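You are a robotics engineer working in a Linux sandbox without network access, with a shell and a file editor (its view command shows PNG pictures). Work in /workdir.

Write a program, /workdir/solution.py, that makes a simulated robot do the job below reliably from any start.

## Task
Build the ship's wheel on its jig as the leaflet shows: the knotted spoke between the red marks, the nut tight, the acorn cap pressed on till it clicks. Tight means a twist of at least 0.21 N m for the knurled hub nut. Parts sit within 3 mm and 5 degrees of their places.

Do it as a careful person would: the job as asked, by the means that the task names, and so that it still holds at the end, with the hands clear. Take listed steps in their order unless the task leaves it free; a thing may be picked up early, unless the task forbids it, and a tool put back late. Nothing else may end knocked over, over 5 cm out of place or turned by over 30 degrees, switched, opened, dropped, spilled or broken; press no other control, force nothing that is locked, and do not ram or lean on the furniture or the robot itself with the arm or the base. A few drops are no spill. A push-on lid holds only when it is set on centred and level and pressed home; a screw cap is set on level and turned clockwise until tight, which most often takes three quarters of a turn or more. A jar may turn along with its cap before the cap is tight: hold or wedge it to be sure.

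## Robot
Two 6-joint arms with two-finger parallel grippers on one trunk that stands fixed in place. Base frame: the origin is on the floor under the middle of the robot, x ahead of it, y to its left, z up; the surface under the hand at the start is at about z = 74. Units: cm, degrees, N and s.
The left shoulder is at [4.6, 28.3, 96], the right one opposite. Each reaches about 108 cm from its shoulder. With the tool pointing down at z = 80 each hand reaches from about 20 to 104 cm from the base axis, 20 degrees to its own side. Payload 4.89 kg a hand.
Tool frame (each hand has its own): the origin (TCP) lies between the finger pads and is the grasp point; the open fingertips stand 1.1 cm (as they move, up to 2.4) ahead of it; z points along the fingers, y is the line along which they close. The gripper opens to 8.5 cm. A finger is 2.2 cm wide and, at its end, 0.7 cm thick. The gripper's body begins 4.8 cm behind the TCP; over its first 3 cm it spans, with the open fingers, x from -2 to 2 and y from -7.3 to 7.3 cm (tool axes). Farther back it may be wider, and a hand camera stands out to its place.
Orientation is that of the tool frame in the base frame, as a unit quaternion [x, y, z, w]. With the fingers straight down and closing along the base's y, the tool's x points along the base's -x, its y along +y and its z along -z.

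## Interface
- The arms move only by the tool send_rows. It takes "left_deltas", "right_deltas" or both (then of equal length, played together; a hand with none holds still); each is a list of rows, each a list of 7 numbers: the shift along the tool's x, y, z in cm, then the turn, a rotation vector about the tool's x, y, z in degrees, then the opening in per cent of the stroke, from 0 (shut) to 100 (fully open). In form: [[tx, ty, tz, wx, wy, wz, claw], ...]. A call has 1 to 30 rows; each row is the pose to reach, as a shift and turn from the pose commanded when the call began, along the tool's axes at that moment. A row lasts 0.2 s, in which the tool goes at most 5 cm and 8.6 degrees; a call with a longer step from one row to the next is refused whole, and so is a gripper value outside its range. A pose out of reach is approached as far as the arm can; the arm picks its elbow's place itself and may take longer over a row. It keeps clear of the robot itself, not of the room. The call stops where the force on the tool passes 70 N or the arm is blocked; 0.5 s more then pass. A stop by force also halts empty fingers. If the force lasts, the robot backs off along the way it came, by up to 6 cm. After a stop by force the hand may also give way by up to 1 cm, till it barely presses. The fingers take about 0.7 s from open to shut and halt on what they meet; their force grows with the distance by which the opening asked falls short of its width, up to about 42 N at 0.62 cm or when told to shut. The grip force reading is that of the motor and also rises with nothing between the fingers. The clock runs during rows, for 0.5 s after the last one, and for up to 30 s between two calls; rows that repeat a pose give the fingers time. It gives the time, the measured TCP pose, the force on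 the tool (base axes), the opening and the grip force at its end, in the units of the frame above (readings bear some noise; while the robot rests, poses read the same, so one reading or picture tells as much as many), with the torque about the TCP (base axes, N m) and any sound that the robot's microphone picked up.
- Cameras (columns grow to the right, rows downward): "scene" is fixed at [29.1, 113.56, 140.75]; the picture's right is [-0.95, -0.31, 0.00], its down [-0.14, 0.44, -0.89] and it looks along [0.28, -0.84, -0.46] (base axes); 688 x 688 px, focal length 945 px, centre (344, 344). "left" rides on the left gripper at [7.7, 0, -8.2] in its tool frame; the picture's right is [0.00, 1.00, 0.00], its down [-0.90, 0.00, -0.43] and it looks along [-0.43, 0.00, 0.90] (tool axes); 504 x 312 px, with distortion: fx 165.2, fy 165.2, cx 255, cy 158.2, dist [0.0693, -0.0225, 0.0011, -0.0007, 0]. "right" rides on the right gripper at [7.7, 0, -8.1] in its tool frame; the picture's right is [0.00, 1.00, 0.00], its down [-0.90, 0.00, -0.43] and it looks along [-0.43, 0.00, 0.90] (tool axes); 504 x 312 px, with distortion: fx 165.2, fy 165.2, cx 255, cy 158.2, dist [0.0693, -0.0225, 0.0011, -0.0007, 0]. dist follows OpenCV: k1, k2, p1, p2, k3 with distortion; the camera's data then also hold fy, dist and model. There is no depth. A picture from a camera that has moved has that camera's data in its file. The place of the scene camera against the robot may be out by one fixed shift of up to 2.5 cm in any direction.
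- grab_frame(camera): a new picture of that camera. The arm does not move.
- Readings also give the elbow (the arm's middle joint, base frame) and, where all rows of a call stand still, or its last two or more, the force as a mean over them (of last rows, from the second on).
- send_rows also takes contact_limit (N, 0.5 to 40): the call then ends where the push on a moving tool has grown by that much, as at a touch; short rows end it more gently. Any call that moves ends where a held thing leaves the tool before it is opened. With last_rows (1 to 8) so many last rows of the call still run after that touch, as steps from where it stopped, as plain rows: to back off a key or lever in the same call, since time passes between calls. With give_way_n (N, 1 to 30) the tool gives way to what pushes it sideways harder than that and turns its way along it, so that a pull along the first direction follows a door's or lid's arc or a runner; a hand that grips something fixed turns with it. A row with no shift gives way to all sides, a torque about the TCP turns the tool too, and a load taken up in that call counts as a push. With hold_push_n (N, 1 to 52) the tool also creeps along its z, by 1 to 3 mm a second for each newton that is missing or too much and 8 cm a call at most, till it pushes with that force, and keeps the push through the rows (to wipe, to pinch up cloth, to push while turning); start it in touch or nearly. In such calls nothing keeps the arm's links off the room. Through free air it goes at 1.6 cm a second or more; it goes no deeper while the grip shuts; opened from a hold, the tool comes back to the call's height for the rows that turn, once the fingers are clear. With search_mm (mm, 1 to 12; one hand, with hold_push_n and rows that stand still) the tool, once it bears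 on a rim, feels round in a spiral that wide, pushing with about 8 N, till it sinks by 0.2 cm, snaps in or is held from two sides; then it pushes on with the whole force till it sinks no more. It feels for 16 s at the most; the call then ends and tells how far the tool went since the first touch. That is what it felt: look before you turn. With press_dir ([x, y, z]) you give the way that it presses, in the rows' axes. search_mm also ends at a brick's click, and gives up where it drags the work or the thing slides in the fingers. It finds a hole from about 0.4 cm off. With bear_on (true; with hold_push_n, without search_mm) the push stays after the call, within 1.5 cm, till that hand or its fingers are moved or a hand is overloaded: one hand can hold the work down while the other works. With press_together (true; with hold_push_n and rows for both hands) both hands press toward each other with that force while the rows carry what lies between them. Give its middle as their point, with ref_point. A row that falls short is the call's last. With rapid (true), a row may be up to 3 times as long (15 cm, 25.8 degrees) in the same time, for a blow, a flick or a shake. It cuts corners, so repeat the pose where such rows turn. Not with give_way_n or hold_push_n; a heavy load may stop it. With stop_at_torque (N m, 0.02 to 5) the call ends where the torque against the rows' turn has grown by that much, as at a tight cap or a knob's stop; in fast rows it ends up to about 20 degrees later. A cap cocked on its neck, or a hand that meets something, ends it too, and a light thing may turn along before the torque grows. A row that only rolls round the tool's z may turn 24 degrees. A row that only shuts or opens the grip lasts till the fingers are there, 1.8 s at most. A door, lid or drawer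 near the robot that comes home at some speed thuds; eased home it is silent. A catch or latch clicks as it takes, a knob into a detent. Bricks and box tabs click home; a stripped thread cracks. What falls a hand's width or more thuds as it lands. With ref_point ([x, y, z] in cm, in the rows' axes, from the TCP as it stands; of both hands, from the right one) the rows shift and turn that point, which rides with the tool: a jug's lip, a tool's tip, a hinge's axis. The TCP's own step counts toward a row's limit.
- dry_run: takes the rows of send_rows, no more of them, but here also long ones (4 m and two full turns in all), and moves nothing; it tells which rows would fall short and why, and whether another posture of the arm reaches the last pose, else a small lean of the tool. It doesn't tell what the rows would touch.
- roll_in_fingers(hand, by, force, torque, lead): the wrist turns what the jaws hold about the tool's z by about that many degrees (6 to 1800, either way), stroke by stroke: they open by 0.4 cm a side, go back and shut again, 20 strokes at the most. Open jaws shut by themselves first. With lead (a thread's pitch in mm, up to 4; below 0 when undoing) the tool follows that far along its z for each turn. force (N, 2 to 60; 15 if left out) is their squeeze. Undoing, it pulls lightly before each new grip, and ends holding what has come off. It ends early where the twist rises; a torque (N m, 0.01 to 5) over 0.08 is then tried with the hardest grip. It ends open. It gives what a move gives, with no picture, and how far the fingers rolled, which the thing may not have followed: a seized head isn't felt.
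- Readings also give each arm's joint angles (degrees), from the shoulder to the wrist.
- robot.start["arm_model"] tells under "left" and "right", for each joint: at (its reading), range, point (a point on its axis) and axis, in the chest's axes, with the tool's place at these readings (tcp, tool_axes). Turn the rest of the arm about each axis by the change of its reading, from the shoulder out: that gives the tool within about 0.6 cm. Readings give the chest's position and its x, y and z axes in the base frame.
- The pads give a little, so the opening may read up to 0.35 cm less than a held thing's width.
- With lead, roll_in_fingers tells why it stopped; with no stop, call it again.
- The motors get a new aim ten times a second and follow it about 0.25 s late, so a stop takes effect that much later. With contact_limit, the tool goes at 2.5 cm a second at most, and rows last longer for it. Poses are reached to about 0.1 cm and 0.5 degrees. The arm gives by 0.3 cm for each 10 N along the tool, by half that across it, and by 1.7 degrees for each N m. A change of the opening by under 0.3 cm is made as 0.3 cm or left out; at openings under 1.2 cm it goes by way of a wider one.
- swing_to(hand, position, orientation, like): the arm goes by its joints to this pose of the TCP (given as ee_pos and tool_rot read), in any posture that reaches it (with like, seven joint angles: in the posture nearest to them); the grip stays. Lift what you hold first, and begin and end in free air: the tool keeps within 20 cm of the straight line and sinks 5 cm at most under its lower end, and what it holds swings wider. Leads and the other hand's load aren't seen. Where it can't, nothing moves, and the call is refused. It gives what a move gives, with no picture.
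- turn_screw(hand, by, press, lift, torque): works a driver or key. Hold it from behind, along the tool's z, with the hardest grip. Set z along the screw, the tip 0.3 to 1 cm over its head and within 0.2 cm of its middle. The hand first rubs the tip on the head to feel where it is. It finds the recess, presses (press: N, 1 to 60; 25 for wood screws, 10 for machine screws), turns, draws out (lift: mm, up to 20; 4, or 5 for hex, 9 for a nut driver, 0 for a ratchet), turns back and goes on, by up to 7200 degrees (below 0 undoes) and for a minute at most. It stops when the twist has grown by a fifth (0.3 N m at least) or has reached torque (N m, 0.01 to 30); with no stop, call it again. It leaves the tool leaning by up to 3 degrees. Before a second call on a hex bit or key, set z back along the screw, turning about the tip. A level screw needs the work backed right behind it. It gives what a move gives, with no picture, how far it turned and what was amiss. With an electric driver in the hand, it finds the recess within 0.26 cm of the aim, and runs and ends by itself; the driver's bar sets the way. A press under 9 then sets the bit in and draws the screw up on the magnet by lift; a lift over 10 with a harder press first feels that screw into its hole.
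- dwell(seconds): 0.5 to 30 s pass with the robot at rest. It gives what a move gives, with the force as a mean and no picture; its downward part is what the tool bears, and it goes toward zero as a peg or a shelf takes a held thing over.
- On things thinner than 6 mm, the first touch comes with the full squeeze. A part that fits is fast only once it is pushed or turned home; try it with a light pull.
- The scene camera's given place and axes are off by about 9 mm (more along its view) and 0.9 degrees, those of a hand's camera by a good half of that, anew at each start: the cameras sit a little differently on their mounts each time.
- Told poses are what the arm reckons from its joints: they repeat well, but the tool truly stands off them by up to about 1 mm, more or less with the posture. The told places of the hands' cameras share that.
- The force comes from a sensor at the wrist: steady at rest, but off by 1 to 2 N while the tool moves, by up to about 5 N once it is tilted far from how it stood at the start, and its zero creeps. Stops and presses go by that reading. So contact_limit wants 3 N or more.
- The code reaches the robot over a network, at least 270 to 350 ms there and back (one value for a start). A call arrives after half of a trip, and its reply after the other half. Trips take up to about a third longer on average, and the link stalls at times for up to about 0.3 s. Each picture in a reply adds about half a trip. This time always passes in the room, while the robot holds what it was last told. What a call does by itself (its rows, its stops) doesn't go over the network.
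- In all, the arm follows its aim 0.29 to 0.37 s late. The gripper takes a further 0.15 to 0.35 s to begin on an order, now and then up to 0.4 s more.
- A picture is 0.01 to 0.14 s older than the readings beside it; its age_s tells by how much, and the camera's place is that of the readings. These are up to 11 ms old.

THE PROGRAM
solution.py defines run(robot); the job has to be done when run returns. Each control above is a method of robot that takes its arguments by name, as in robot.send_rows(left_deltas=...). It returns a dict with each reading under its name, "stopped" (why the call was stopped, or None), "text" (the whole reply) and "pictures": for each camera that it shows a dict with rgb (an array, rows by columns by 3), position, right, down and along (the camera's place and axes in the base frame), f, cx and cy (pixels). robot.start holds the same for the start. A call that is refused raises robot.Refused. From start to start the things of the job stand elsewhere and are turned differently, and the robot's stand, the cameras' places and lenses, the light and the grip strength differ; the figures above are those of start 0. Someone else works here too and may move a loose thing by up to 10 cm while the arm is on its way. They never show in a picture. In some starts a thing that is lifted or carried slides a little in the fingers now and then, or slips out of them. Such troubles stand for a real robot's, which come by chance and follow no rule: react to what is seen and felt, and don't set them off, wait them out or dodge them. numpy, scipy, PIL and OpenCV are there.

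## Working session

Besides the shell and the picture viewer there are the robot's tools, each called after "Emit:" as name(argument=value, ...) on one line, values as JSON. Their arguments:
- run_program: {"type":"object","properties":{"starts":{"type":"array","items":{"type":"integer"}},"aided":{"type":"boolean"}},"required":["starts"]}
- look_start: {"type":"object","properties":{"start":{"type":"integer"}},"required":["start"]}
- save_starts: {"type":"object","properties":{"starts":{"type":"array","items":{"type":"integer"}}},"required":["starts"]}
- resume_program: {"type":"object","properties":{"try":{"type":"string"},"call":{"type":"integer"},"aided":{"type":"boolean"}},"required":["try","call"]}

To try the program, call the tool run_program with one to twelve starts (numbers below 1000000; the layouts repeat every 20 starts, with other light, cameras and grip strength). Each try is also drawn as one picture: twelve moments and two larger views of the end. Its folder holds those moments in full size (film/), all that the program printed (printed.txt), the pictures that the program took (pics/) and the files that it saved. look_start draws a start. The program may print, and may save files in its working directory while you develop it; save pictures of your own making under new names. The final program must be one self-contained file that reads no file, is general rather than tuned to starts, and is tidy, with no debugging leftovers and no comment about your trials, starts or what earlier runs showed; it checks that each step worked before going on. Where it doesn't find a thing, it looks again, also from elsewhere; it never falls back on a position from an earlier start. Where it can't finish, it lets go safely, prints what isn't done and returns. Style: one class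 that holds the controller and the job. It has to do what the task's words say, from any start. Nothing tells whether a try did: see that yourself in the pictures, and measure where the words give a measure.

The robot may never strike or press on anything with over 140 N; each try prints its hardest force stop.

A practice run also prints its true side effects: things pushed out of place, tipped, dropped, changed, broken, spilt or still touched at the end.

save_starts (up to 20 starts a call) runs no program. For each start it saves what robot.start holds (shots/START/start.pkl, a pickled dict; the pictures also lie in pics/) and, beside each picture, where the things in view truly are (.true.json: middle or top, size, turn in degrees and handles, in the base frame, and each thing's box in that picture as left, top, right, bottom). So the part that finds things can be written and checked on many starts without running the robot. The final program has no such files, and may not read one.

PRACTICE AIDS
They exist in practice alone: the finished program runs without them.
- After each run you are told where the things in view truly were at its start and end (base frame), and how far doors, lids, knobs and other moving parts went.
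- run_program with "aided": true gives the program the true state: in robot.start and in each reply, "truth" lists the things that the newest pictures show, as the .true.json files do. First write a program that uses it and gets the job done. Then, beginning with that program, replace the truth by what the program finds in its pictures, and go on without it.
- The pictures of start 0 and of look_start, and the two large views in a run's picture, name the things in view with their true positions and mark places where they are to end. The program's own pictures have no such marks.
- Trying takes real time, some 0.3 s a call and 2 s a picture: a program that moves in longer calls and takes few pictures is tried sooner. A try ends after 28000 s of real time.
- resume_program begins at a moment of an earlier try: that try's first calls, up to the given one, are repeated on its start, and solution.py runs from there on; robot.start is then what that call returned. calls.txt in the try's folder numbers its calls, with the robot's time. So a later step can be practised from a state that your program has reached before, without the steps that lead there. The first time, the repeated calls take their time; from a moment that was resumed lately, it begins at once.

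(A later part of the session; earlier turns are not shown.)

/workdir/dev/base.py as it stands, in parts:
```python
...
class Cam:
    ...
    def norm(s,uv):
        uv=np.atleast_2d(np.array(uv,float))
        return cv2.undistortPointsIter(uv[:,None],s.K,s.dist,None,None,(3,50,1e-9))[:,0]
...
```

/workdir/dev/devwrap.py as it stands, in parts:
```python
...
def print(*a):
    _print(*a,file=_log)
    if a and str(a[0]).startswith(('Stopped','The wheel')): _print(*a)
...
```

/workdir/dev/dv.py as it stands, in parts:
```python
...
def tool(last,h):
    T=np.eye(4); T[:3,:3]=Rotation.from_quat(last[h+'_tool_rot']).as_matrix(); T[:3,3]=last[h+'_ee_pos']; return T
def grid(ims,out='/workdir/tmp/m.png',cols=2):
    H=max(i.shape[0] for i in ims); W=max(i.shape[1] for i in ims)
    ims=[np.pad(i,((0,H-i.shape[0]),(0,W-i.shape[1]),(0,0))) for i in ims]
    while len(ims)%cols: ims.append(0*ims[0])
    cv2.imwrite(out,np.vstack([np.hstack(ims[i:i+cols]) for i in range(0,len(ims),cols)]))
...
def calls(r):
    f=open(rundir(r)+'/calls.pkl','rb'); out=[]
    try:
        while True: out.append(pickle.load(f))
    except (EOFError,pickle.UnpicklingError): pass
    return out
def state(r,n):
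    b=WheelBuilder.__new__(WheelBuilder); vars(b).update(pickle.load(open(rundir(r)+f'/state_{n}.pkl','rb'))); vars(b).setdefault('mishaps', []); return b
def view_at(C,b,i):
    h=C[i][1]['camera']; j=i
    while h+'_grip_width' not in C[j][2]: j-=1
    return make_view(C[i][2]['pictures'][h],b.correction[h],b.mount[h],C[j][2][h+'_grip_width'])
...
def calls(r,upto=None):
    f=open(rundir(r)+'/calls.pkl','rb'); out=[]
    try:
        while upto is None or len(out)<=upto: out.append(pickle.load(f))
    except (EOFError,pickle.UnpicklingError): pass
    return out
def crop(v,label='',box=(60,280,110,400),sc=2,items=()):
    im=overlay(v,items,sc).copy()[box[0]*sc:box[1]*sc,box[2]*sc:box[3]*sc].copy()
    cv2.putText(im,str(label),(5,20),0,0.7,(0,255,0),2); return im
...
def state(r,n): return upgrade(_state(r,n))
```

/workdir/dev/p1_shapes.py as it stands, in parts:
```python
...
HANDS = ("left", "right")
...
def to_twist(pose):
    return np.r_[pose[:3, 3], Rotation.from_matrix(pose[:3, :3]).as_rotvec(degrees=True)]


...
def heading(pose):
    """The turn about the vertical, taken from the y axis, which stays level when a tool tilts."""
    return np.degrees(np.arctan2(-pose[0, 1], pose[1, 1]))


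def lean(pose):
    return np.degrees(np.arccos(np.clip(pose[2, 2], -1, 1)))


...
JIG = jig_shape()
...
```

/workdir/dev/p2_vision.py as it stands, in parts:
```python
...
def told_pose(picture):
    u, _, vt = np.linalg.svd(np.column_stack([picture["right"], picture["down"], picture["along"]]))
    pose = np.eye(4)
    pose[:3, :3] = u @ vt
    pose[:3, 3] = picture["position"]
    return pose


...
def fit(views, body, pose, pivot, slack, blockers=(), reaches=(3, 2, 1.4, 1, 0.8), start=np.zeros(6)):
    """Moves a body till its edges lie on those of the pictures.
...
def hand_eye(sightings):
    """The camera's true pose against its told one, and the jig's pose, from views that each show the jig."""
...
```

```bash
cd /workdir/dev; cat > t43.py <<'E'
from dv import *
import glob
for d in sorted(glob.glob('/workdir/runs/032_*')):
    C=calls(d,130); n=sorted(int(f.split('_')[-1][:-4]) for f in glob.glob(d+'/state_*.pkl'))[0]; b=state(d,n)
    out={h:[] for h in HANDS}
    for i,c in enumerate(C):
        if c[0]=='grab_frame':
            h=c[1]['camera']; j=i
            while h+'_ee_pos' not in C[j][2]: j-=1
            t=told_pose(c[2]['pictures'][h])@inv(b.mount[h])
            out[h].append(to_twist(inv(tool(C[j][2],h))@t))
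    print(d[-4:], *(f"{h[0]} mean {np.mean(out[h],0)} sd {np.std(out[h],0)[:3]}" for h in HANDS), sep='\n   ')
C=calls('032_start6011',130)
for i in (0,110,116,118):
    print(i,C[i][0],{k:v for k,v in C[i][2].get('pictures',{}).get('left',{}).items() if k!='rgb'}, [k for k in C[i][2]][:30])
print(state('032_start6011',41).mount)
E
python3 t43.py; sed -n '/^def told_pose/,/^def /p' p2_vision.py
```

```text
6001
   l mean [-0.08 -0.12 -0.01 -0.03 -0.02  0.  ] sd [0.08 0.11 0.03]
   r mean [ 0.02 -0.07 -0.01 -0.01  0.   -0.03] sd [0.04 0.05 0.03]
6003
   l mean [-0.07 -0.04 -0.    0.03 -0.03  0.01] sd [0.08 0.08 0.03]
   r mean [-0.   -0.04  0.01  0.01  0.04  0.04] sd [0.04 0.04 0.02]
6005
   l mean [ 0.07 -0.12  0.01  0.04  0.06 -0.02] sd [0.12 0.08 0.04]
   r mean [ 0.02 -0.   -0.01  0.   -0.05  0.07] sd [0.06 0.04 0.03]
6007
   l mean [-0.01 -0.05  0.02 -0.02  0.05  0.02] sd [0.09 0.08 0.04]
   r mean [ 0.04 -0.01  0.   -0.04  0.07 -0.02] sd [0.04 0.05 0.02]
6011
   l mean [ 0.13  0.06 -0.01  0.06  0.03 -0.05] sd [0.09 0.1  0.03]
   r mean [-0.    0.06  0.01  0.04  0.   -0.04] sd [0.05 0.06 0.04]
6013
   l mean [0.14 0.   0.04 0.01 0.03 0.  ] sd [0.08 0.11 0.03]
   r mean [ 0.05  0.04  0.04 -0.01  0.1  -0.03] sd [0.05 0.04 0.04]
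6014
   l mean [0.15 0.02 0.02 0.   0.09 0.02] sd [0.1  0.09 0.02]
   r mean [ 0.02  0.04 -0.04 -0.04 -0.02 -0.04] sd [0.06 0.05 0.03]
6016
   l mean [ 0.01 -0.1  -0.03  0.02 -0.04  0.03] sd [0.09 0.08 0.02]
   r mean [ 0.04 -0.01 -0.   -0.01 -0.1   0.03] sd [0.04 0.03 0.03]
6018
   l mean [ 0.06  0.1  -0.03 -0.14  0.04 -0.  ] sd [0.1  0.08 0.03]
   r mean [-0.02  0.01 -0.02 -0.05  0.04 -0.04] sd [0.05 0.05 0.02]
6019
   l mean [-0.09  0.06  0.01  0.06  0.08 -0.  ] sd [0.09 0.07 0.03]
   r mean [-0.05 -0.04 -0.01 -0.01  0.08  0.08] sd [0.04 0.04 0.04]
0 start {'position': array([ 59.03,  30.39, 116.88]), 'right': array([0., 1., 0.]), 'down': array([ 0.9 , -0.  ,  0.43]), 'along': array([ 0.43,  0.  , -0.9 ]), 'f': 165.2, 'cx': 255.0, 'cy': 158.2, 'fy': 165.2, 'dist': array([ 0.07, -0.02,  0.  , -0.  ,  0.  ]), 'model': 'radial', 'age_s': 0.041} ['stopped', 'text', 'clock', 'left_ee_pos', 'left_tool_rot', 'left_ft_force', 'left_moment', 'left_grip_width', 'left_finger_force', 'left_joint angles', 'left_elbow', 'right_ee_pos', 'right_tool_rot', 'right_ft_force', 'right_moment', 'right_grip_width', 'right_finger_force', 'right_joint angles', 'right_elbow', 'chest position', 'chest axes', 'truth', 'pictures', 'arm_model']
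110 grab_frame {'position': array([70.76, 22.22, 89.37]), 'right': array([-1., -0., -0.]), 'down': array([-0.  ,  0.9 ,  0.43]), 'along': array([ 0.  ,  0.43, -0.9 ]), 'f': 165.2, 'cx': 255.0, 'cy': 158.2, 'fy': 165.2, 'dist': array([ 0.07, -0.02,  0.  , -0.  ,  0.  ]), 'model': 'radial', 'age_s': 0.027} ['stopped', 'text', 'taken', 'truth', 'pictures']
116 grab_frame {'position': array([74.47,  1.1 , 91.91]), 'right': array([-0.71, -0.7 , -0.  ]), 'down': array([-0.64,  0.64,  0.43]), 'along': array([-0.3 ,  0.31, -0.9 ]), 'f': 165.2, 'cx': 255.0, 'cy': 158.2, 'fy': 165.2, 'dist': array([ 0.07, -0.02,  0.  , -0.  ,  0.  ]), 'model': 'radial', 'age_s': 0.027} ['stopped', 'text', 'taken', 'truth', 'pictures']
118 grab_frame {'position': array([74.52,  0.93, 90.56]), 'right': array([-0.7 , -0.71, -0.  ]), 'down': array([-0.64,  0.63,  0.43]), 'along': array([-0.3 ,  0.31, -0.9 ]), 'f': 165.2, 'cx': 255.0, 'cy': 158.2, 'fy': 165.2, 'dist': array([ 0.07, -0.02,  0.  , -0.  ,  0.  ]), 'model': 'radial', 'age_s': 0.022} ['stopped', 'text', 'taken', 'truth', 'pictures']
{'left': array([[-0.  , -0.9 , -0.43,  7.57],
       [ 1.  , -0.  ,  0.  , -0.1 ],
       [-0.  , -0.43,  0.9 , -8.11],
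       [ 0.  ,  0.  ,  0.  ,  1.  ]]), 'right': array([[-0.  , -0.9 , -0.43,  7.69],
       [ 1.  , -0.  ,  0.  , -0.1 ],
       [-0.  , -0.43,  0.9 , -8.13],
       [ 0.  ,  0.  ,  0.  ,  1.  ]])}
def told_pose(picture):
    u, _, vt = np.linalg.svd(np.column_stack([picture["right"], picture["down"], picture["along"]]))
    pose = np.eye(4)
    pose[:3, :3] = u @ vt
    pose[:3, 3] = picture["position"]
    return pose


def edge_channels(rgb):
```

```bash
cd /workdir/dev; cat > t44.py <<'E'
from dv import *
import glob
d='032_start6011'
C=calls(d,130); b=state(d,41)
for i,c in enumerate(C):
    if c[0] in('grab_frame','start'):
        for h in ([c[1]['camera']] if c[0]=='grab_frame' else HANDS):
            j=i
            while h+'_ee_pos' not in C[j][2]: j-=1
            T=tool(C[j][2],h); cam=told_pose(c[2]['pictures'][h])
            t=cam@inv(b.mount[h])
            print(i,h[0],T[:3,3],round(heading(T)),round(lean(T)),'world d',t[:3,3]-T[:3,3],'cam in tool',(inv(T)@cam)[:3,3], c[2]['text'][:0])
print(C[110][2]['text']); print(C[110][2]['taken'])
E
python3 t44.py; sed -n '/^def hand_eye/,/^def /p' p2_vision.py
```

```text
0 l [ 66.6   30.49 108.77] 0 180 world d [0. 0. 0.] cam in tool [ 7.57 -0.1  -8.11] 
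0 r [ 57.41 -33.17 105.49] 0 180 world d [0. 0. 0.] cam in tool [ 7.69 -0.1  -8.13] 
3 r [ 72.24   0.08 102.93] 0 180 world d [-0.01 -0.   -0.01] cam in tool [ 7.72 -0.12 -8.1 ] 
5 r [74.08 -7.54 88.57] -98 150 world d [ 0.13 -0.09 -0.  ] cam in tool [ 7.62  0.03 -8.17] 
7 r [72.96  5.84 89.67] -68 150 world d [ 0.1  -0.04 -0.06] cam in tool [ 7.64 -0.02 -8.05] 
9 r [76.07  0.59 90.93] 22 180 world d [-0.    0.    0.01] cam in tool [ 7.7  -0.07 -8.13] 
11 r [74.19 -5.82 89.59] 82 150 world d [-0.09 -0.07 -0.02] cam in tool [ 7.78 -0.   -8.15] 
13 r [79.86 -3.67 89.64] 142 150 world d [-0.06 -0.16 -0.06] cam in tool [ 7.77  0.08 -8.1 ] 
15 r [68.97  4.91 88.56] 142 150 world d [-0.07 -0.1   0.02] cam in tool [ 7.71  0.02 -8.14] 
21 l [69.54 -4.91 88.11] -142 150 world d [ 0.22 -0.09  0.09] cam in tool [ 7.7   0.09 -8.15] 
23 l [77.89  5.7  89.08] -112 150 world d [ 0.28  0.03 -0.13] cam in tool [ 7.73  0.14 -8.08] 
25 l [76.36 -0.35 90.43] -22 180 world d [0.02 0.11 0.07] cam in tool [ 7.59  0.03 -8.18] 
27 l [69.38 -0.88 89.09] 8 150 world d [-0.06  0.04 -0.04] cam in tool [ 7.63 -0.05 -8.11] 
29 l [73.06 -5.82 89.06] 68 150 world d [ 0.1  -0.13 -0.01] cam in tool [ 7.66 -0.22 -8.14] 
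31 l [74.35  7.52 88.16] 98 150 world d [ 0.03 -0.16  0.06] cam in tool [ 7.74 -0.11 -8.09] 
33 l [86.7  27.02 92.17] 0 170 world d [0.01 0.02 0.02] cam in tool [ 7.56 -0.11 -8.14] 
35 l [75.78 25.02 92.16] 0 170 world d [-0.03  0.06  0.03] cam in tool [ 7.6  -0.05 -8.14] 
39 r [ 75.85 -24.94  92.03] 0 170 world d [-0.02 -0.01  0.02] cam in tool [ 7.73 -0.13 -8.13] 
41 r [ 86.72 -26.97  92.21] 0 170 world d [ 0.07  0.03 -0.07] cam in tool [ 7.61 -0.07 -8.08] 
43 r [ 63.03 -29.63  81.24] -90 180 world d [ 0.1  -0.07 -0.01] cam in tool [ 7.61 -0.01 -8.13] 
50 r [85.14 -0.   83.91] 0 180 world d [ 0.02  0.04 -0.06] cam in tool [ 7.66 -0.07 -8.08] 
52 r [85.06 -0.   82.38] 0 180 world d [ 0.02 -0.    0.  ] cam in tool [ 7.67 -0.1  -8.13] 
57 r [85.09  0.02 83.39] 0 179 world d [-0.02  0.02 -0.01] cam in tool [ 7.7  -0.08 -8.13] 
61 l [60.97 29.75 81.26] 90 180 world d [ 0.03 -0.2   0.03] cam in tool [ 7.74 -0.13 -8.17] 
68 l [82.38 -6.75 83.9 ] -45 180 world d [ 0.12  0.08 -0.05] cam in tool [ 7.53  0.05 -8.06] 
70 l [82.31 -6.53 82.64] -45 180 world d [ 0.1   0.08 -0.  ] cam in tool [ 7.54  0.02 -8.13] 
75 l [82.21 -6.54 83.6 ] -45 180 world d [0.08 0.05 0.03] cam in tool [ 7.54 -0.01 -8.14] 
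77 l [65.84 29.59 81.31] 90 180 world d [ 0.01 -0.2  -0.03] cam in tool [ 7.79 -0.09 -8.07] 
84 l [68.81 -6.79 83.9 ] -135 180 world d [ 0.27 -0.03 -0.  ] cam in tool [ 7.72  0.11 -8.12] 
86 l [69.05 -6.75 82.52] -135 180 world d [ 0.25 -0.02 -0.01] cam in tool [ 7.73  0.09 -8.1 ] 
92 l [68.97 -6.59 83.36] -135 178 world d [ 0.26 -0.06  0.04] cam in tool [ 7.71  0.15 -8.16] 
95 l [85.51 29.97 81.29] 90 180 world d [-0.01 -0.18  0.01] cam in tool [ 7.76 -0.07 -8.11] 
101 l [82.36  6.69 83.84] 45 180 world d [-0.02 -0.09  0.04] cam in tool [ 7.65 -0.13 -8.15] 
103 l [82.25  6.64 82.51] 45 179 world d [-0.03 -0.08 -0.02] cam in tool [ 7.64 -0.16 -8.1 ] 
108 l [82.22  6.67 83.41] 45 180 world d [-0.04 -0.11  0.01] cam in tool [ 7.67 -0.15 -8.12] 
110 l [70.65 29.96 81.21] 90 180 world d [ 0.03 -0.17  0.05] cam in tool [ 7.76 -0.13 -8.14] 
116 l [68.95  6.62 83.76] 135 180 world d [ 0.16 -0.2   0.03] cam in tool [ 7.82 -0.05 -8.14] 
118 l [68.97  6.43 82.42] 135 180 world d [ 0.14 -0.22  0.02] cam in tool [ 7.82 -0.03 -8.13] 
125 l [68.93  6.36 83.76] 136 180 world d [ 0.11 -0.25  0.05] cam in tool [ 7.82 -0.   -8.16] 
127 l [69.17  6.33 82.42] 135 171 world d [ 0.18 -0.24 -0.04] cam in tool [ 7.86 -0.05 -8.13] 
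129 l [69.18  6.33 82.27] 135 171 world d [ 0.15 -0.22  0.02] cam in tool [ 7.83 -0.04 -8.17] 
taken

def hand_eye(sightings):
    """The camera's true pose against its told one, and the jig's pose, from views that each show the jig."""
    spots = np.array([polar(12.5, a) for a in range(0, 360, 30)] + [polar(3, a, 2) for a in range(0, 360, 90)])

    def errors(twists):
        correction, jig = from_twist(twists[:6]), sightings[0][1] @ from_twist(twists[6:])
        rows = [0.3 * twists[:6], 10 * np.degrees(jig[:2, 2])]
        for view, seen in sightings:
            pixels = project(view, carry(seen, spots))
            shown = inside(view, pixels)
            expected = project(view, carry(view.pose @ inv(view.told @ correction) @ jig, spots))
            rows.append((expected - pixels)[shown].ravel())
        return np.concatenate(rows)

    twists = least_squares(errors, np.zeros(12), loss="soft_l1").x
    return from_twist(twists[:6]), sightings[0][1] @ from_twist(twists[6:]), np.median(np.abs(errors(twists)[8:]))


# ---------------------------------------------------------------- finding a part that has fallen, in any attitude

def known_stuff(jig, parts):
```

```bash
cd /workdir/dev; cat > t45.py <<'E'
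from dv import *
import glob,sys
for d in sorted(glob.glob('/workdir/runs/032_*'))[int(sys.argv[1])::2]:
    C=calls(d,45); n=sorted(int(f.split('_')[-1][:-4]) for f in glob.glob(d+'/state_*.pkl'))[0]; b=state(d,n)
    if d.endswith('6001'): print(repr(C[3][2].get('pictures',{}).get('right',{}).get('down').tolist()), C[2][2]['right_tool_rot'], C[2][2]['right_ee_pos'])
    for h in HANDS:
        S=[]
        for i,c in enumerate(C[:n]):
            if c[0]=='grab_frame' and c[1]['camera']==h:
                j=i
                while h+'_ee_pos' not in C[j][2]: j-=1
                T=tool(C[j][2],h); v=view_at(C,b,i)
                if abs(norm(v.pose[:3,3]-b.jig[:3,3])-23)>1: continue
                f=fit([v],JIG,b.jig,b.jig,(1,1,1,1,1,1))
                S.append((v,f.pose,T))
        A=np.vstack([np.c_[v.tool[:3,:3],np.eye(3)] for v,_,T in S]); y=np.concatenate([v.told[:3,3]-T[:3,3] for v,_,T in S])
        x=np.linalg.lstsq(A,y,rcond=None)[0]; res=(A@x-y).std()
        out=[]
        for mode in 'abc':
            L=[]
            for v,p,T in S:
                w=SimpleNamespace(**vars(v))
                if mode=='b': w.told=T@b.mount[h]
                if mode=='c':
                    t=v.tool.copy(); t[:3,3]=T[:3,3]; w.told=t@b.mount[h]
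                L.append((w,p))
            cor,jig,err=hand_eye(L)
            sc=np.array([(w.told@cor@inv(w.pose)@p)[:3,3] for w,p in L]).std(0)
            out.append(f"{mode} err {err:.3f} sd {norm(sc):.3f} J {jig[:3,3]}")
        print(d[-4:],h[0],len(S),'m',x[:3],'s',x[3:],'res %.3f'%res,*out,sep=' | ')
E
(python3 t45.py 0 > /tmp/a0 &) ; python3 t45.py 1 > /tmp/a1; sleep 5; cat /tmp/a0 /tmp/a1
```

```text
6003 | l | 6 | m | [ 7.67 -0.01 -8.14] | s | [-0.08  0.09 -0.03] | res 0.019 | a err 0.081 sd 0.028 J [70.42  0.09 76.57] | b err 0.139 sd 0.030 J [70.51 -0.01 76.62] | c err 0.120 sd 0.030 J [70.49 -0.   76.6 ]
6003 | r | 5 | m | [ 7.69 -0.02 -8.15] | s | [ 0.02  0.05 -0.02] | res 0.019 | a err 0.097 sd 0.032 J [70.53  0.13 76.54] | b err 0.092 sd 0.024 J [70.51  0.07 76.58] | c err 0.059 sd 0.017 J [70.51  0.07 76.55]
6007 | l | 5 | m | [ 7.71  0.01 -8.17] | s | [-0.05  0.12 -0.04] | res 0.020 | a err 0.086 sd 0.029 J [75.46 -4.82 76.56] | b err 0.115 sd 0.027 J [75.49 -4.93 76.62] | c err 0.096 sd 0.024 J [75.52 -4.95 76.6 ]Traceback (most recent call last):
  File "/workdir/dev/t45.py", line 5, in <module>
    if d.endswith('6001'): print(repr(C[3][2].get('pictures',{}).get('right',{}).get('down').tolist()), C[2][2]['right_tool_rot'], C[2][2]['right_ee_pos'])
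                                      ^^^^^^^^^^^^^^^^^^^^^^^^^^^^^^^^^^^^^^^^^^^^^^^^^^^^^^^^^^^^^
AttributeError: 'NoneType' object has no attribute 'tolist'
Traceback (most recent call last):
  File "/workdir/dev/t45.py", line 16, in <module>
    A=np.vstack([np.c_[v.tool[:3,:3],np.eye(3)] for v,_,T in S]); y=np.concatenate([v.told[:3,3]-T[:3,3] for v,_,T in S])
ValueError: need at least one array to concatenate
```

```bash
cd /workdir/dev; python3 - <<'E'
s=open('t45.py').read()
s=s.replace("""print(repr(C[3][2].get('pictures',{}).get('right',{}).get('down').tolist()), C[2][2]['right_tool_rot'], C[2][2]['right_ee_pos'])""","""print(C[0][2]['pictures']['right']['down'].tolist(), C[0][2]['pictures']['right']['position'].tolist(),list(C[0][2]['right_tool_rot']), list(C[0][2]['right_ee_pos']))""")
s=s.replace("if abs(norm(v.pose[:3,3]-b.jig[:3,3])-23)>1: continue","if abs(norm(v.pose[:3,3]-b.jig[:3,3])-23)>2: continue")
s=s.replace("        A=np.vstack(","        if len(S)<4: continue\n        A=np.vstack(")
s=s.replace("n=sorted(int(f.split('_')[-1][:-4]) for f in glob.glob(d+'/state_*.pkl'))[0]","n=sorted(int(f.split('_')[-1][:-4]) for f in glob.glob(d+'/state_*.pkl'))[0]")
open('t45.py','w').write(s)
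E
python3 t45.py 0 > /tmp/a0 & python3 t45.py 1 > /tmp/a1; wait; cat /tmp/a0 /tmp/a1
```

```text
[0.903, -0.0004, 0.4298] [42.19, -41.61, 108.9] [0.0, 1.0, 0.0, 0.0] [49.85, -41.71, 100.78]
6001 | l | 6 | m | [ 7.69  0.02 -8.17] | s | [-0.07  0.09 -0.04] | res 0.019 | a err 0.129 sd 0.045 J [70.38 -9.85 76.56] | b err 0.175 sd 0.051 J [70.45 -9.94 76.62] | c err 0.167 sd 0.055 J [70.45 -9.94 76.6 ]
6001 | r | 6 | m | [ 7.67 -0.   -8.14] | s | [ 0.02  0.07 -0.01] | res 0.023 | a err 0.085 sd 0.030 J [70.54 -9.96 76.62] | b err 0.148 sd 0.041 J [ 70.52 -10.03  76.64] | c err 0.143 sd 0.042 J [ 70.52 -10.03  76.63]
6005 | l | 6 | m | [ 7.72  0.01 -8.15] | s | [ 0.03  0.14 -0.05] | res 0.015 | a err 0.076 sd 0.023 J [65.56  0.14 76.55] | b err 0.130 sd 0.031 J [65.52 -0.01 76.61] | c err 0.100 sd 0.028 J [65.53 -0.   76.61]
6005 | r | 6 | m | [ 7.68 -0.02 -8.18] | s | [ 0.07  0.02 -0.04] | res 0.027 | a err 0.081 sd 0.024 J [65.56 -0.   76.49] | b err 0.168 sd 0.048 J [65.5  -0.04 76.55] | c err 0.121 sd 0.040 J [65.5  -0.03 76.54]
6011 | l | 6 | m | [ 7.7  -0.01 -8.17] | s | [ 0.13 -0.05 -0.03] | res 0.038 | a err 0.095 sd 0.032 J [75.65 -0.05 76.62] | b err 0.214 sd 0.059 J [75.51 -0.01 76.65] | c err 0.180 sd 0.055 J [75.51 -0.01 76.66]
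6011 | r | 6 | m | [ 7.69 -0.   -8.16] | s | [ 0.01 -0.07 -0.04] | res 0.024 | a err 0.088 sd 0.025 J [75.51 -0.06 76.58] | b err 0.130 sd 0.032 J [75.49 -0.   76.64] | c err 0.088 sd 0.031 J [75.5   0.01 76.63]
6014 | l | 6 | m | [ 7.7  -0.01 -8.16] | s | [ 0.14 -0.05 -0.03] | res 0.023 | a err 0.119 sd 0.033 J [ 85.61 -10.01  76.63] | b err 0.112 sd 0.042 J [85.46 -9.95 76.65] | c err 0.081 sd 0.037 J [85.48 -9.96 76.65]
6014 | r | 6 | m | [ 7.69  0.01 -8.16] | s | [ 0.03 -0.07 -0.02] | res 0.017 | a err 0.066 sd 0.023 J [ 85.48 -10.    76.53] | b err 0.095 sd 0.026 J [85.45 -9.92 76.54] | c err 0.077 sd 0.028 J [85.46 -9.93 76.55]
6018 | l | 6 | m | [ 7.72  0.02 -8.15] | s | [ 0.04 -0.12 -0.02] | res 0.024 | a err 0.076 sd 0.030 J [80.52  4.82 76.58] | b err 0.126 sd 0.040 J [80.47  4.98 76.6 ] | c err 0.093 sd 0.035 J [80.48  4.94 76.6 ]
6018 | r | 6 | m | [ 7.7   0.02 -8.12] | s | [-0.04 -0.06  0.01] | res 0.021 | a err 0.098 sd 0.034 J [80.42  4.94 76.52] | b err 0.137 sd 0.026 J [80.44  5.02 76.49] | c err 0.100 sd 0.018 J [80.45  5.   76.5 ]
6003 | l | 6 | m | [ 7.67 -0.01 -8.14] | s | [-0.08  0.09 -0.03] | res 0.019 | a err 0.081 sd 0.028 J [70.42  0.09 76.57] | b err 0.139 sd 0.030 J [70.51 -0.01 76.62] | c err 0.120 sd 0.030 J [70.49 -0.   76.6 ]
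6003 | r | 6 | m | [ 7.7  -0.02 -8.17] | s | [ 0.01  0.06 -0.03] | res 0.018 | a err 0.078 sd 0.032 J [70.52  0.14 76.52] | b err 0.105 sd 0.028 J [70.51  0.08 76.55] | c err 0.062 sd 0.017 J [70.51  0.08 76.55]
6007 | l | 6 | m | [ 7.7   0.   -8.15] | s | [-0.05  0.13 -0.03] | res 0.020 | a err 0.086 sd 0.028 J [75.47 -4.82 76.55] | b err 0.156 sd 0.030 J [75.49 -4.94 76.6 ] | c err 0.086 sd 0.024 J [75.52 -4.96 76.58]
6007 | r | 6 | m | [ 7.7   0.   -8.15] | s | [ 0.04  0.06 -0.03] | res 0.012 | a err 0.118 sd 0.027 J [75.54 -4.94 76.61] | b err 0.109 sd 0.024 J [75.48 -4.99 76.64] | c err 0.111 sd 0.022 J [75.5  -5.   76.64]
6013 | l | 6 | m | [ 7.6  -0.   -7.95] | s | [ 0.15 -0.02 -0.02] | res 0.023 | a err 0.092 sd 0.030 J [85.7   9.99 76.58] | b err 0.135 sd 0.043 J [85.54 10.03 76.57] | c err 0.097 sd 0.037 J [85.54 10.02 76.59]
6013 | r | 6 | m | [ 7.7   0.01 -8.17] | s | [ 0.04 -0.05 -0.05] | res 0.021 | a err 0.079 sd 0.021 J [85.55  9.91 76.62] | b err 0.123 sd 0.042 J [85.51  9.96 76.67] | c err 0.095 sd 0.037 J [85.51  9.96 76.67]
6016 | l | 6 | m | [ 7.69 -0.02 -8.11] | s | [0.01 0.12 0.02] | res 0.021 | a err 0.118 sd 0.037 J [65.45 -4.9  76.56] | b err 0.119 sd 0.032 J [65.48 -5.01 76.55] | c err 0.115 sd 0.037 J [65.45 -5.03 76.54]
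6016 | r | 6 | m | [ 7.66  0.01 -8.19] | s | [ 0.04  0.01 -0.06] | res 0.020 | a err 0.112 sd 0.032 J [65.55 -4.96 76.62] | b err 0.139 sd 0.034 J [65.55 -4.95 76.66] | c err 0.108 sd 0.030 J [65.51 -4.97 76.67]
6019 | l | 6 | m | [ 7.86 -0.01 -8.07] | s | [-0.1  -0.06 -0.04] | res 0.031 | a err 0.078 sd 0.023 J [70.44 -5.1  76.69] | b err 0.215 sd 0.066 J [70.51 -5.04 76.74] | c err 0.174 sd 0.056 J [70.54 -5.04 76.73]
6019 | r | 6 | m | [ 7.69 -0.02 -8.16] | s | [-0.05  0.02 -0.02] | res 0.024 | a err 0.083 sd 0.031 J [70.47 -5.03 76.58] | b err 0.181 sd 0.053 J [70.5  -5.05 76.58] | c err 0.179 sd 0.053 J [70.52 -5.06 76.6 ]
```

```bash
cd /workdir/runs; for s in 6007:105:165 ; do IFS=: read a b c <<< "$s"; awk "/^STATE $b/,/^STATE 185/" 032_start$a/log.txt | cut -c1-300; done | head -120; cd ../dev; sed -n '/^def heading/,/^def /p;/^def lean/,/^def /p;/^def search/,/^def /p' p1_shapes.py p2_vision.py
```

```text
STATE 105 open 16
plan() -> {cost=2.03 hand=left hold={opening=3.00 site=9.5/-0 face=0 turn=0 tilt=0 roll=0 back=0} spin=0 entry=(1, spoke, [0.00 0.00 0.80 y180.0 l0.0]) target=[75.54 -4.94 77.41 y179.7 l0.0] part={name=spoke pose=[60.81 15.51 75.17 y89.8 l0.0] match=0.75 count=145}}
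  #106 send_rows l n=7  [60.91, 25.16, 81.22] F [-0.2, -0.4, 0.5] M [0.07, -0.05, 0.0] w 3.0 0.1 q7 93.4 t 231.2  
  #107 grab_frame
  #108 send_rows l n=1  [60.81, 25.05, 79.77] F [-0.5, -0.1, 0.2] M [0.01, -0.08, 0.0] w 3.0 0.1 q7 93.6 t 232.9  
  #109 send_rows l n=6 {'contact_limit': 8} [60.83, 25.05, 77.9] F [-1.6, 1.0, 5.9] M [-0.08, 0.09, -0.01] w 3.04 1.1 q7 93.0 t 235.0  
  #110 send_rows l n=1  [60.83, 25.04, 77.94] F [-2.5, 0.4, 7.2] M [0.16, 0.06, 0.11] w 1.99 43.6 q7 93.0 t 236.5  
way_out() -> [0. 0. 0.]
  #111 send_rows l n=6 {'contact_limit': 14} [60.85, 25.04, 80.7] F [-0.6, 0.6, -0.4] M [-0.1, -0.11, -0.01] w 1.99 44.3 q7 93.0 t 238.6  
pick(left) -> True 21s
  #112 send_rows l n=20  [63.66, 8.48, 83.04] F [-0.4, 1.1, -0.6] M [-0.13, -0.07, -0.02] w 1.99 44.3 q7 -41.9 t 243.5  
FORCED DROP spoke [63.9   8.24 81.15]
  #113 send_rows l n=1  [63.65, 8.52, 83.04] F [-0.4, 0.5, 0.1] M [-0.08, -0.07, 0.0] w 3.33 0.1 q7 -42.0 t 245.1  
line_up(left) -> None 10s
seat(left) -> False 10s
  #114 send_rows l n=2  [63.66, 8.5, 87.96] F [-0.1, 0.3, -0.6] M [-0.04, -0.05, -0.01] w 3.33 0.1 q7 -42.0 t 246.4  
  #115 send_rows l n=8  [74.51, -5.01, 97.16] F [-0.9, 0.4, -0.1] M [-0.07, -0.15, 0.0] w 8.51 0.1 q7 25.3 t 248.9  
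  #116 grab_frame
sight_jig() -> {pose=[75.47 -4.85 76.58 y-0.2 l0.0] match=0.80 count=911}
MOVE False real 365
STATE 116 open 16
  #117 send_rows l n=5  [67.57, 8.1, 88.17] F [-0.3, 0.4, 0.7] M [-0.07, -0.08, -0.01] w 8.51 0.0 q7 16.5 t 251.4  
  #118 grab_frame
  #119 send_rows l n=3  [67.51, 18.18, 88.13] F [-0.2, 0.3, 1.1] M [-0.05, -0.08, -0.01] w 8.51 0.0 q7 8.7 t 253.5  
  #120 grab_frame
  #121 send_rows l n=6  [67.6, -1.9, 88.0] F [0.0, 1.1, 0.2] M [-0.17, -0.02, 0.01] w 8.51 0.1 q7 23.7 t 256.1  
  #122 grab_frame
  #123 send_rows l n=4  [74.64, 8.17, 88.07] F [-0.8, 0.3, 0.1] M [-0.06, -0.14, 0.0] w 8.51 0.1 q7 15.1 t 258.3  
  #124 grab_frame
  #125 send_rows l n=4  [60.55, 8.15, 88.14] F [-0.2, 0.4, 0.1] M [-0.06, -0.06, -0.01] w 8.51 0.0 q7 18.3 t 260.6  
  #126 grab_frame
find_stray(spoke) -> {name=spoke pose=[54.95 13.71 76.75 y140.1 l11.2] match=0.73 count=121} 4s
plan() -> {cost=2.18 hand=left hold={opening=3.00 site=9.5/-0 face=2 turn=0 tilt=0 roll=0 back=0} target=[60.15 29.15 77.34 y120.0 l40.0] entry=None part={name=spoke pose=[54.95 13.71 76.75 y140.1 l11.2] match=0.73 count=121}} 2s
  #127 send_rows l n=8  [61.17, 7.48, 82.82] F [-0.8, 0.4, 0.5] M [-0.08, -0.13, 0.01] w 3.0 0.0 q7 -19.0 t 280.1  
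  #128 grab_frame
  #129 send_rows l n=1  [61.42, 7.5, 81.46] F [-0.4, 0.7, 0.7] M [-0.12, -0.06, 0.0] w 3.0 0.1 q7 -19.0 t 281.8  
  #130 send_rows l n=6 {'contact_limit': 8} [61.81, 7.46, 79.41] F [-0.6, 0.2, 0.6] M [-0.05, -0.08, 0.01] w 3.0 0.1 q7 -19.2 t 283.9  
  #131 send_rows l n=1  [61.8, 7.46, 79.41] F [-0.5, 0.3, 0.9] M [-0.05, -0.08, 0.01] w 1.99 44.1 q7 -19.1 t 285.6  
way_out() -> [-2.42 -1.4   0.  ]
  #132 send_rows l n=13 {'contact_limit': 14} [59.27, 6.06, 82.41] F [-0.7, 0.2, -0.6] M [-0.04, -0.13, -0.01] w 1.99 43.8 q7 -17.0 t 289.1  
pick(left) -> True 29s
  #133 send_rows l n=10  [64.11, 20.5, 80.91] F [-0.1, 0.5, -0.9] M [-0.02, -0.12, 0.0] w 1.99 43.8 q7 -49.2 t 292.0  
  #134 send_rows l n=11 {'contact_limit': 5} [64.16, 20.5, 78.32] F [-0.1, 0.8, -0.5] M [-0.07, -0.09, -0.03] w 1.99 44.1 q7 -49.1 t 295.1  
  #135 send_rows l n=1  [64.16, 20.5, 78.32] F [-0.1, 0.9, -0.3] M [-0.08, -0.1, -0.04] w 2.39 0.1 q7 -49.1 t 296.7  
  #136 send_rows l n=11 {'contact_limit': 6} [62.12, 19.34, 78.8] F [0.2, 0.9, -0.7] M [-0.05, -0.08, -0.04] w 2.39 0.0 q7 -47.1 t 299.8  
  #137 send_rows l n=1  [62.13, 19.34, 78.79] F [0.2, 0.9, -0.6] M [-0.05, -0.07, -0.04] w 2.39 0.2 q7 -47.1 t 300.9  
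  #138 send_rows l n=4  [60.11, 18.23, 81.44] F [-0.2, 1.0, -0.2] M [-0.09, -0.08, -0.06] w 2.39 0.1 q7 -45.1 t 302.7  
tip_over(left) -> None 17s
  #139 send_rows l n=2  [60.12, 18.24, 87.97] F [-0.1, 0.5, -0.8] M [-0.01, -0.13, -0.03] w 2.39 0.1 q7 -45.1 t 304.0  
MOVE False real 444
STATE 139 open 16
  #140 send_rows l n=14  [69.16, 20.83, 88.23] F [0.1, 0.1, 0.2] M [-0.04, -0.02, -0.01] w 8.47 0.1 q7 6.6 t 307.8  
  #141 grab_frame
  #142 send_rows l n=3  [69.14, 30.84, 88.13] F [-0.1, 0.1, 0.3] M [-0.03, -0.06, -0.01] w 8.47 0.0 q7 -1.8 t 309.8  
  #143 grab_frame
  #144 send_rows l n=6  [69.11, 10.84, 88.09] F [-0.2, 0.7, 0.8] M [-0.11, -0.07, 0.0] w 8.47 0.0 q7 14.4 t 312.4  
  #145 grab_frame
  #146 send_rows l n=4  [76.21, 20.76, 88.11] F [-0.2, -0.1, 0.4] M [-0.02, -0.06, -0.01] w 8.47 0.0 q7 5.5 t 314.6  
  #147 grab_frame
  #148 send_rows l n=4  [62.16, 20.85, 88.08] F [0.1, 0.8, 0.1] M [-0.11, -0.02, 0.0] w 8.47 0.0 q7 7.3 t 316.8  
  #149 grab_frame
find_stray(spoke) -> {name=spoke pose=[61.16 29.81 76.84 y120.0 l0.1] match=0.73 count=130} 4s
plan() -> {cost=1.56 hand=left hold={opening=3.00 site=9.5/-0 face=2 turn=0 tilt=0 roll=0 back=0} target=[61.66 30.64 77.34 y120.0 l40.0] entry=None part={name=spoke pose=[61.16 29.81 76.84 y120.0 l0.1] match=0.73 count=130}} 3s
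  #150 send_rows l n=10  [65.94, 21.63, 81.7] F [-0.2, 0.7, 0.1] M [-0.09, -0.06, 0.0] w 2.96 0.0 q7 -53.6 t 337.6  
  #151 grab_frame
  #152 send_rows l n=1  [65.88, 21.6, 80.32] F [-0.2, 0.0, 0.2] M [-0.03, -0.05, 0.0] w 2.96 0.1 q7 -53.5 t 339.3  
  #153 send_rows l n=6 {'contact_limit': 8} [65.92, 21.61, 78.21] F [-0.9, 0.2, 0.3] M [-0.04, -0.16, 0.0] w 2.96 0.0 q7 -53.5 t 341.4  
  #154 send_rows l n=1  [65.92, 21.61, 78.22] F [-1.1, 0.5, 0.5] M [-0.07, -0.19, 0.0] w 1.99 43.9 q7 -53.5 t 343.2  
way_out() -> [0. 0. 0.]
  #155 send_rows l n=6 {'contact_limit': 14} [65.93, 21.5, 81.17] F [-0.7, 0.4, -0.1] M [-0.07, -0.12, -0.01] w 1.99 43.6 q7 -53.4 t 345.4  
pick(left) -> True 28s
  #156 send_rows l n=6  [65.65, 21.96, 80.88] F [-0.5, 0.5, -0.3] M [-0.04, -0.1, -0.03] w 1.99 44.0 q7 -50.7 t 347.6  
  #157 send_rows l n=11 {'contact_limit': 5} [65.67, 21.96, 78.31] F [-0.4, 0.3, -0.3] M [-0.04, -0.1, 0.0] w 1.99 43.6 q7 -50.7 t 350.7  
  #158 send_rows l n=1  [65.67, 21.96, 78.32] F [-0.4, 0.9, 0.0] M [-0.09, -0.11, -0.05] w 2.39 0.1 q7 -50.8 t 352.3  
  #159 send_rows l n=11 {'contact_limit': 6} [63.65, 20.83, 78.75] F [0.1, 0.9, -0.3] M [-0.07, -0.07, -0.03] w 2.39 0.0 q7 -48.9 t 355.5  
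  #160 send_rows l n=1  [63.65, 20.83, 78.75] F [0.0, 0.9, -0.5] M [-0.08, -0.09, -0.04] w 2.39 0.1 q7 -48.9 t 356.6  
  #161 send_rows l n=4  [61.66, 19.66, 81.43] F [-0.3, 0.7, -0.1] M [-0.05, -0.1, -0.04] w 2.39 0.0 q7 -46.9 t 358.3  
tip_over(left) -> None 15s
  #162 send_rows l n=2  [61.64, 19.67, 87.98] F [-0.4, 0.8, -1.2] M [-0.03, -0.2, -0.06] w 2.39 0.1 q7 -47.0 t 359.6  
MOVE False real 521
STATE 162 open 16
  #163 send_rows l n=14  [70.75, 22.19, 88.18] F [-0.9, 0.8, 0.4] M [-0.12, -0.16, 0.01] w 8.51 0.0 q7 4.9 t 363.4  
  #164 grab_frame
  #165 send_rows l n=3  [70.76, 32.23, 88.14] F [-0.7, 0.1, 1.0] M [-0.03, -0.16, -0.01] w 8.51 0.1 q7 -2.9 t 365.4  
  #166 grab_frame
  #167 send_rows l n=6  [70.67, 12.15, 88.1] F [0.2, 0.2, 0.1] M [-0.05, 0.0, -0.01] w 8.51 0.0 q7 13.1 t 368.1  
  #168 grab_frame
  #169 send_rows l n=4  [77.75, 22.18, 88.18] F [-0.5, -0.1, 0.8] M [-0.01, -0.1, -0.02] w 8.51 0.1 q7 4.8 t 370.3  
  #170 grab_frame
  #171 send_rows l n=4  [63.69, 22.21, 88.13] F [-0.4, 0.5, 0.2] M [-0.07, -0.08, 0.0] w 8.51 0.1 q7 5.9 t 372.5  
  #172 grab_frame
find_stray(spoke) -> {name=spoke pose=[62.65 31.20 76.88 y120.1 l0.2] match=0.75 count=130} 4s
plan() -> {cost=1.59 hand=left hold={opening=3.00 site=9.5/-0 face=2 turn=0 tilt=0 roll=0 back=0} target=[61.66 30.64 77.34 y120.0 l40.0] entry=None part={name=spoke pose=[62.65 31.20 76.88 y120.1 l0.2] match=0.75 count=130}} 2s
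  #173 send_rows l n=10  [67.41, 23.04, 81.66] F [-0.8, -0.1, -0.2] M [0.01, -0.14, 0.0] w 3.04 0.1 q7 -54.8 t 393.8  
  #174 grab_frame
  #175 send_rows l n=1  [67.34, 22.97, 80.26] F [-0.4, 0.2, 0.6] M [-0.03, -0.08, 0.01] w 3.04 0.2 q7 -54.6 t 395.5  
  #176 send_rows l n=6 {'contact_limit': 8} [67.41, 22.96, 78.21] F [-0.4, 0.6, 0.8] M [-0.09, -0.08, 0.01] w 3.04 0.1 q7 -54.6 t 397.6  
  #177 send_rows l n=1  [67.41, 22.94, 78.22] F [-0.5, 0.2, 0.1] M [-0.02, -0.09, -0.01] w 1.99 43.9 q7 -54.5 t 399.1  
way_out() -> [0. 0. 0.]
  #178 send_rows l n=6 {'contact_limit': 14} [67.38, 22.95, 81.23] F [-0.2, 0.5, -0.6] M [-0.06, -0.06, 0.0] w 1.99 43.9 q7 -54.5 t 401.2  
pick(left) -> True 27s
  #179 send_rows l n=6  [65.67, 21.96, 80.82] F [0.0, 1.2, -0.3] M [-0.11, -0.05, -0.06] w 1.99 43.4 q7 -51.1 t 403.4  
  #180 send_rows l n=10 {'contact_limit': 5} [65.72, 21.99, 78.35] F [-0.2, 0.9, -0.3] M [-0.08, -0.08, -0.04] w 1.99 43.6 q7 -51.2 t 406.4  
  #181 send_rows l n=1  [65.72, 21.99, 78.36] F [-0.3, 1.0, 0.1] M [-0.09, -0.08, -0.06] w 2.39 0.1 q7 -51.2 t 408.3  
  #182 send_rows l n=11 {'contact_limit': 6} [63.58, 20.8, 78.81] F [0.3, 0.6, -0.4] M [-0.02, -0.05, 0.0] w 2.39 0.1 q7 -49.3 t 411.4  
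  #183 send_rows l n=1  [63.59, 20.8, 78.82] F [0.2, 0.5, -0.5] M [-0.02, -0.07, 0.0] w 2.39 0.1 q7 -49.3 t 412.5  
  #184 send_rows l n=4  [61.65, 19.71, 81.43] F [-0.3, 0.4, -0.4] M [0.0, -0.11, -0.01] w 2.39 0.0 q7 -47.4 t 414.2  
tip_over(left) -> None 15s
  #185 send_rows l n=2  [61.63, 19.71, 87.96] F [0.1, 0.8, -0.5] M [-0.05, -0.08, -0.03] w 2.39 0.0 q7 -47.4 t 415.5  
MOVE False real 596
STATE 185 open 16
def heading(pose):
    """The turn about the vertical, taken from the y axis, which stays level when a tool tilts."""
    return np.degrees(np.arctan2(-pose[0, 1], pose[1, 1]))


def lean(pose):
def lean(pose):
    return np.degrees(np.arccos(np.clip(pose[2, 2], -1, 1)))


def turned_apart(pose, other):
def search(view, body, pose, pivot, slack, spans, blockers=(), tries=4):
    """As fit, from the most promising of a grid of twists; spans holds the values of each component."""
    twists = np.array(list(product(*spans)), float)
    edges = visible_edges(view, body, pose, blockers)
    if len(edges) < 12:
        return fit([view], body, pose, pivot, slack, blockers)
    edges = edges[::1 + len(edges) // 120]
    local = inv(pivot) @ pose
    turns = pivot[:3, :3] @ Rotation.from_rotvec(twists[:, 3:], degrees=True).as_matrix()
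    points = carry(local, edges[:, :3]) @ turns.transpose(0, 2, 1) + carry(pivot, twists[:, :3])[:, None]
    pixels, normals = pixel_normals(view, points, edges[:, 3:] @ local[:3, :3].T @ turns.transpose(0, 2, 1))
    smooth = cv2.GaussianBlur(view.channels, (0, 0), 1.0)
    slope = norm(sample(smooth, pixels + 1.3 * normals) - sample(smooth, pixels - 1.3 * normals), axis=2)
    merit = (np.minimum(slope, 30) * inside(view, pixels)).mean(1)
    step = np.array([abs(span[1] - span[0]) if len(span) > 1 else 1.0 for span in spans])
    results = [fit([view], body, pose, pivot, slack, blockers)]
    for _ in range(tries):
        best = twists[merit.argmax()]
        results.append(fit([view], body, pose, pivot, slack, blockers, (2, 1.4, 1, 0.8), best))
        merit[np.all(np.abs(twists - best) < 1.5 * step, 1)] = 0
    return max(results, key=lambda result: result.match * min(result.count, len(edges)))


def span(half, step):
```

```bash
cd /workdir/dev; cat > t46.py <<'E'
from dv import *
r='032_start6007'
C=calls(r,200); b=state(r,139)
ims=[crop(view_at(C,b,i),i,box=(40,260,110,400),sc=2) for i in (128,141,151,164)]
grid(ims)
for i in (141,164):
    for t in C[i][2]['truth']:
        if abs(t.get('middle',[0,0,0])[1]-22)<4: print(i,t)
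E
python3 t46.py | cut -c1-400
```

```text
(no output)
```

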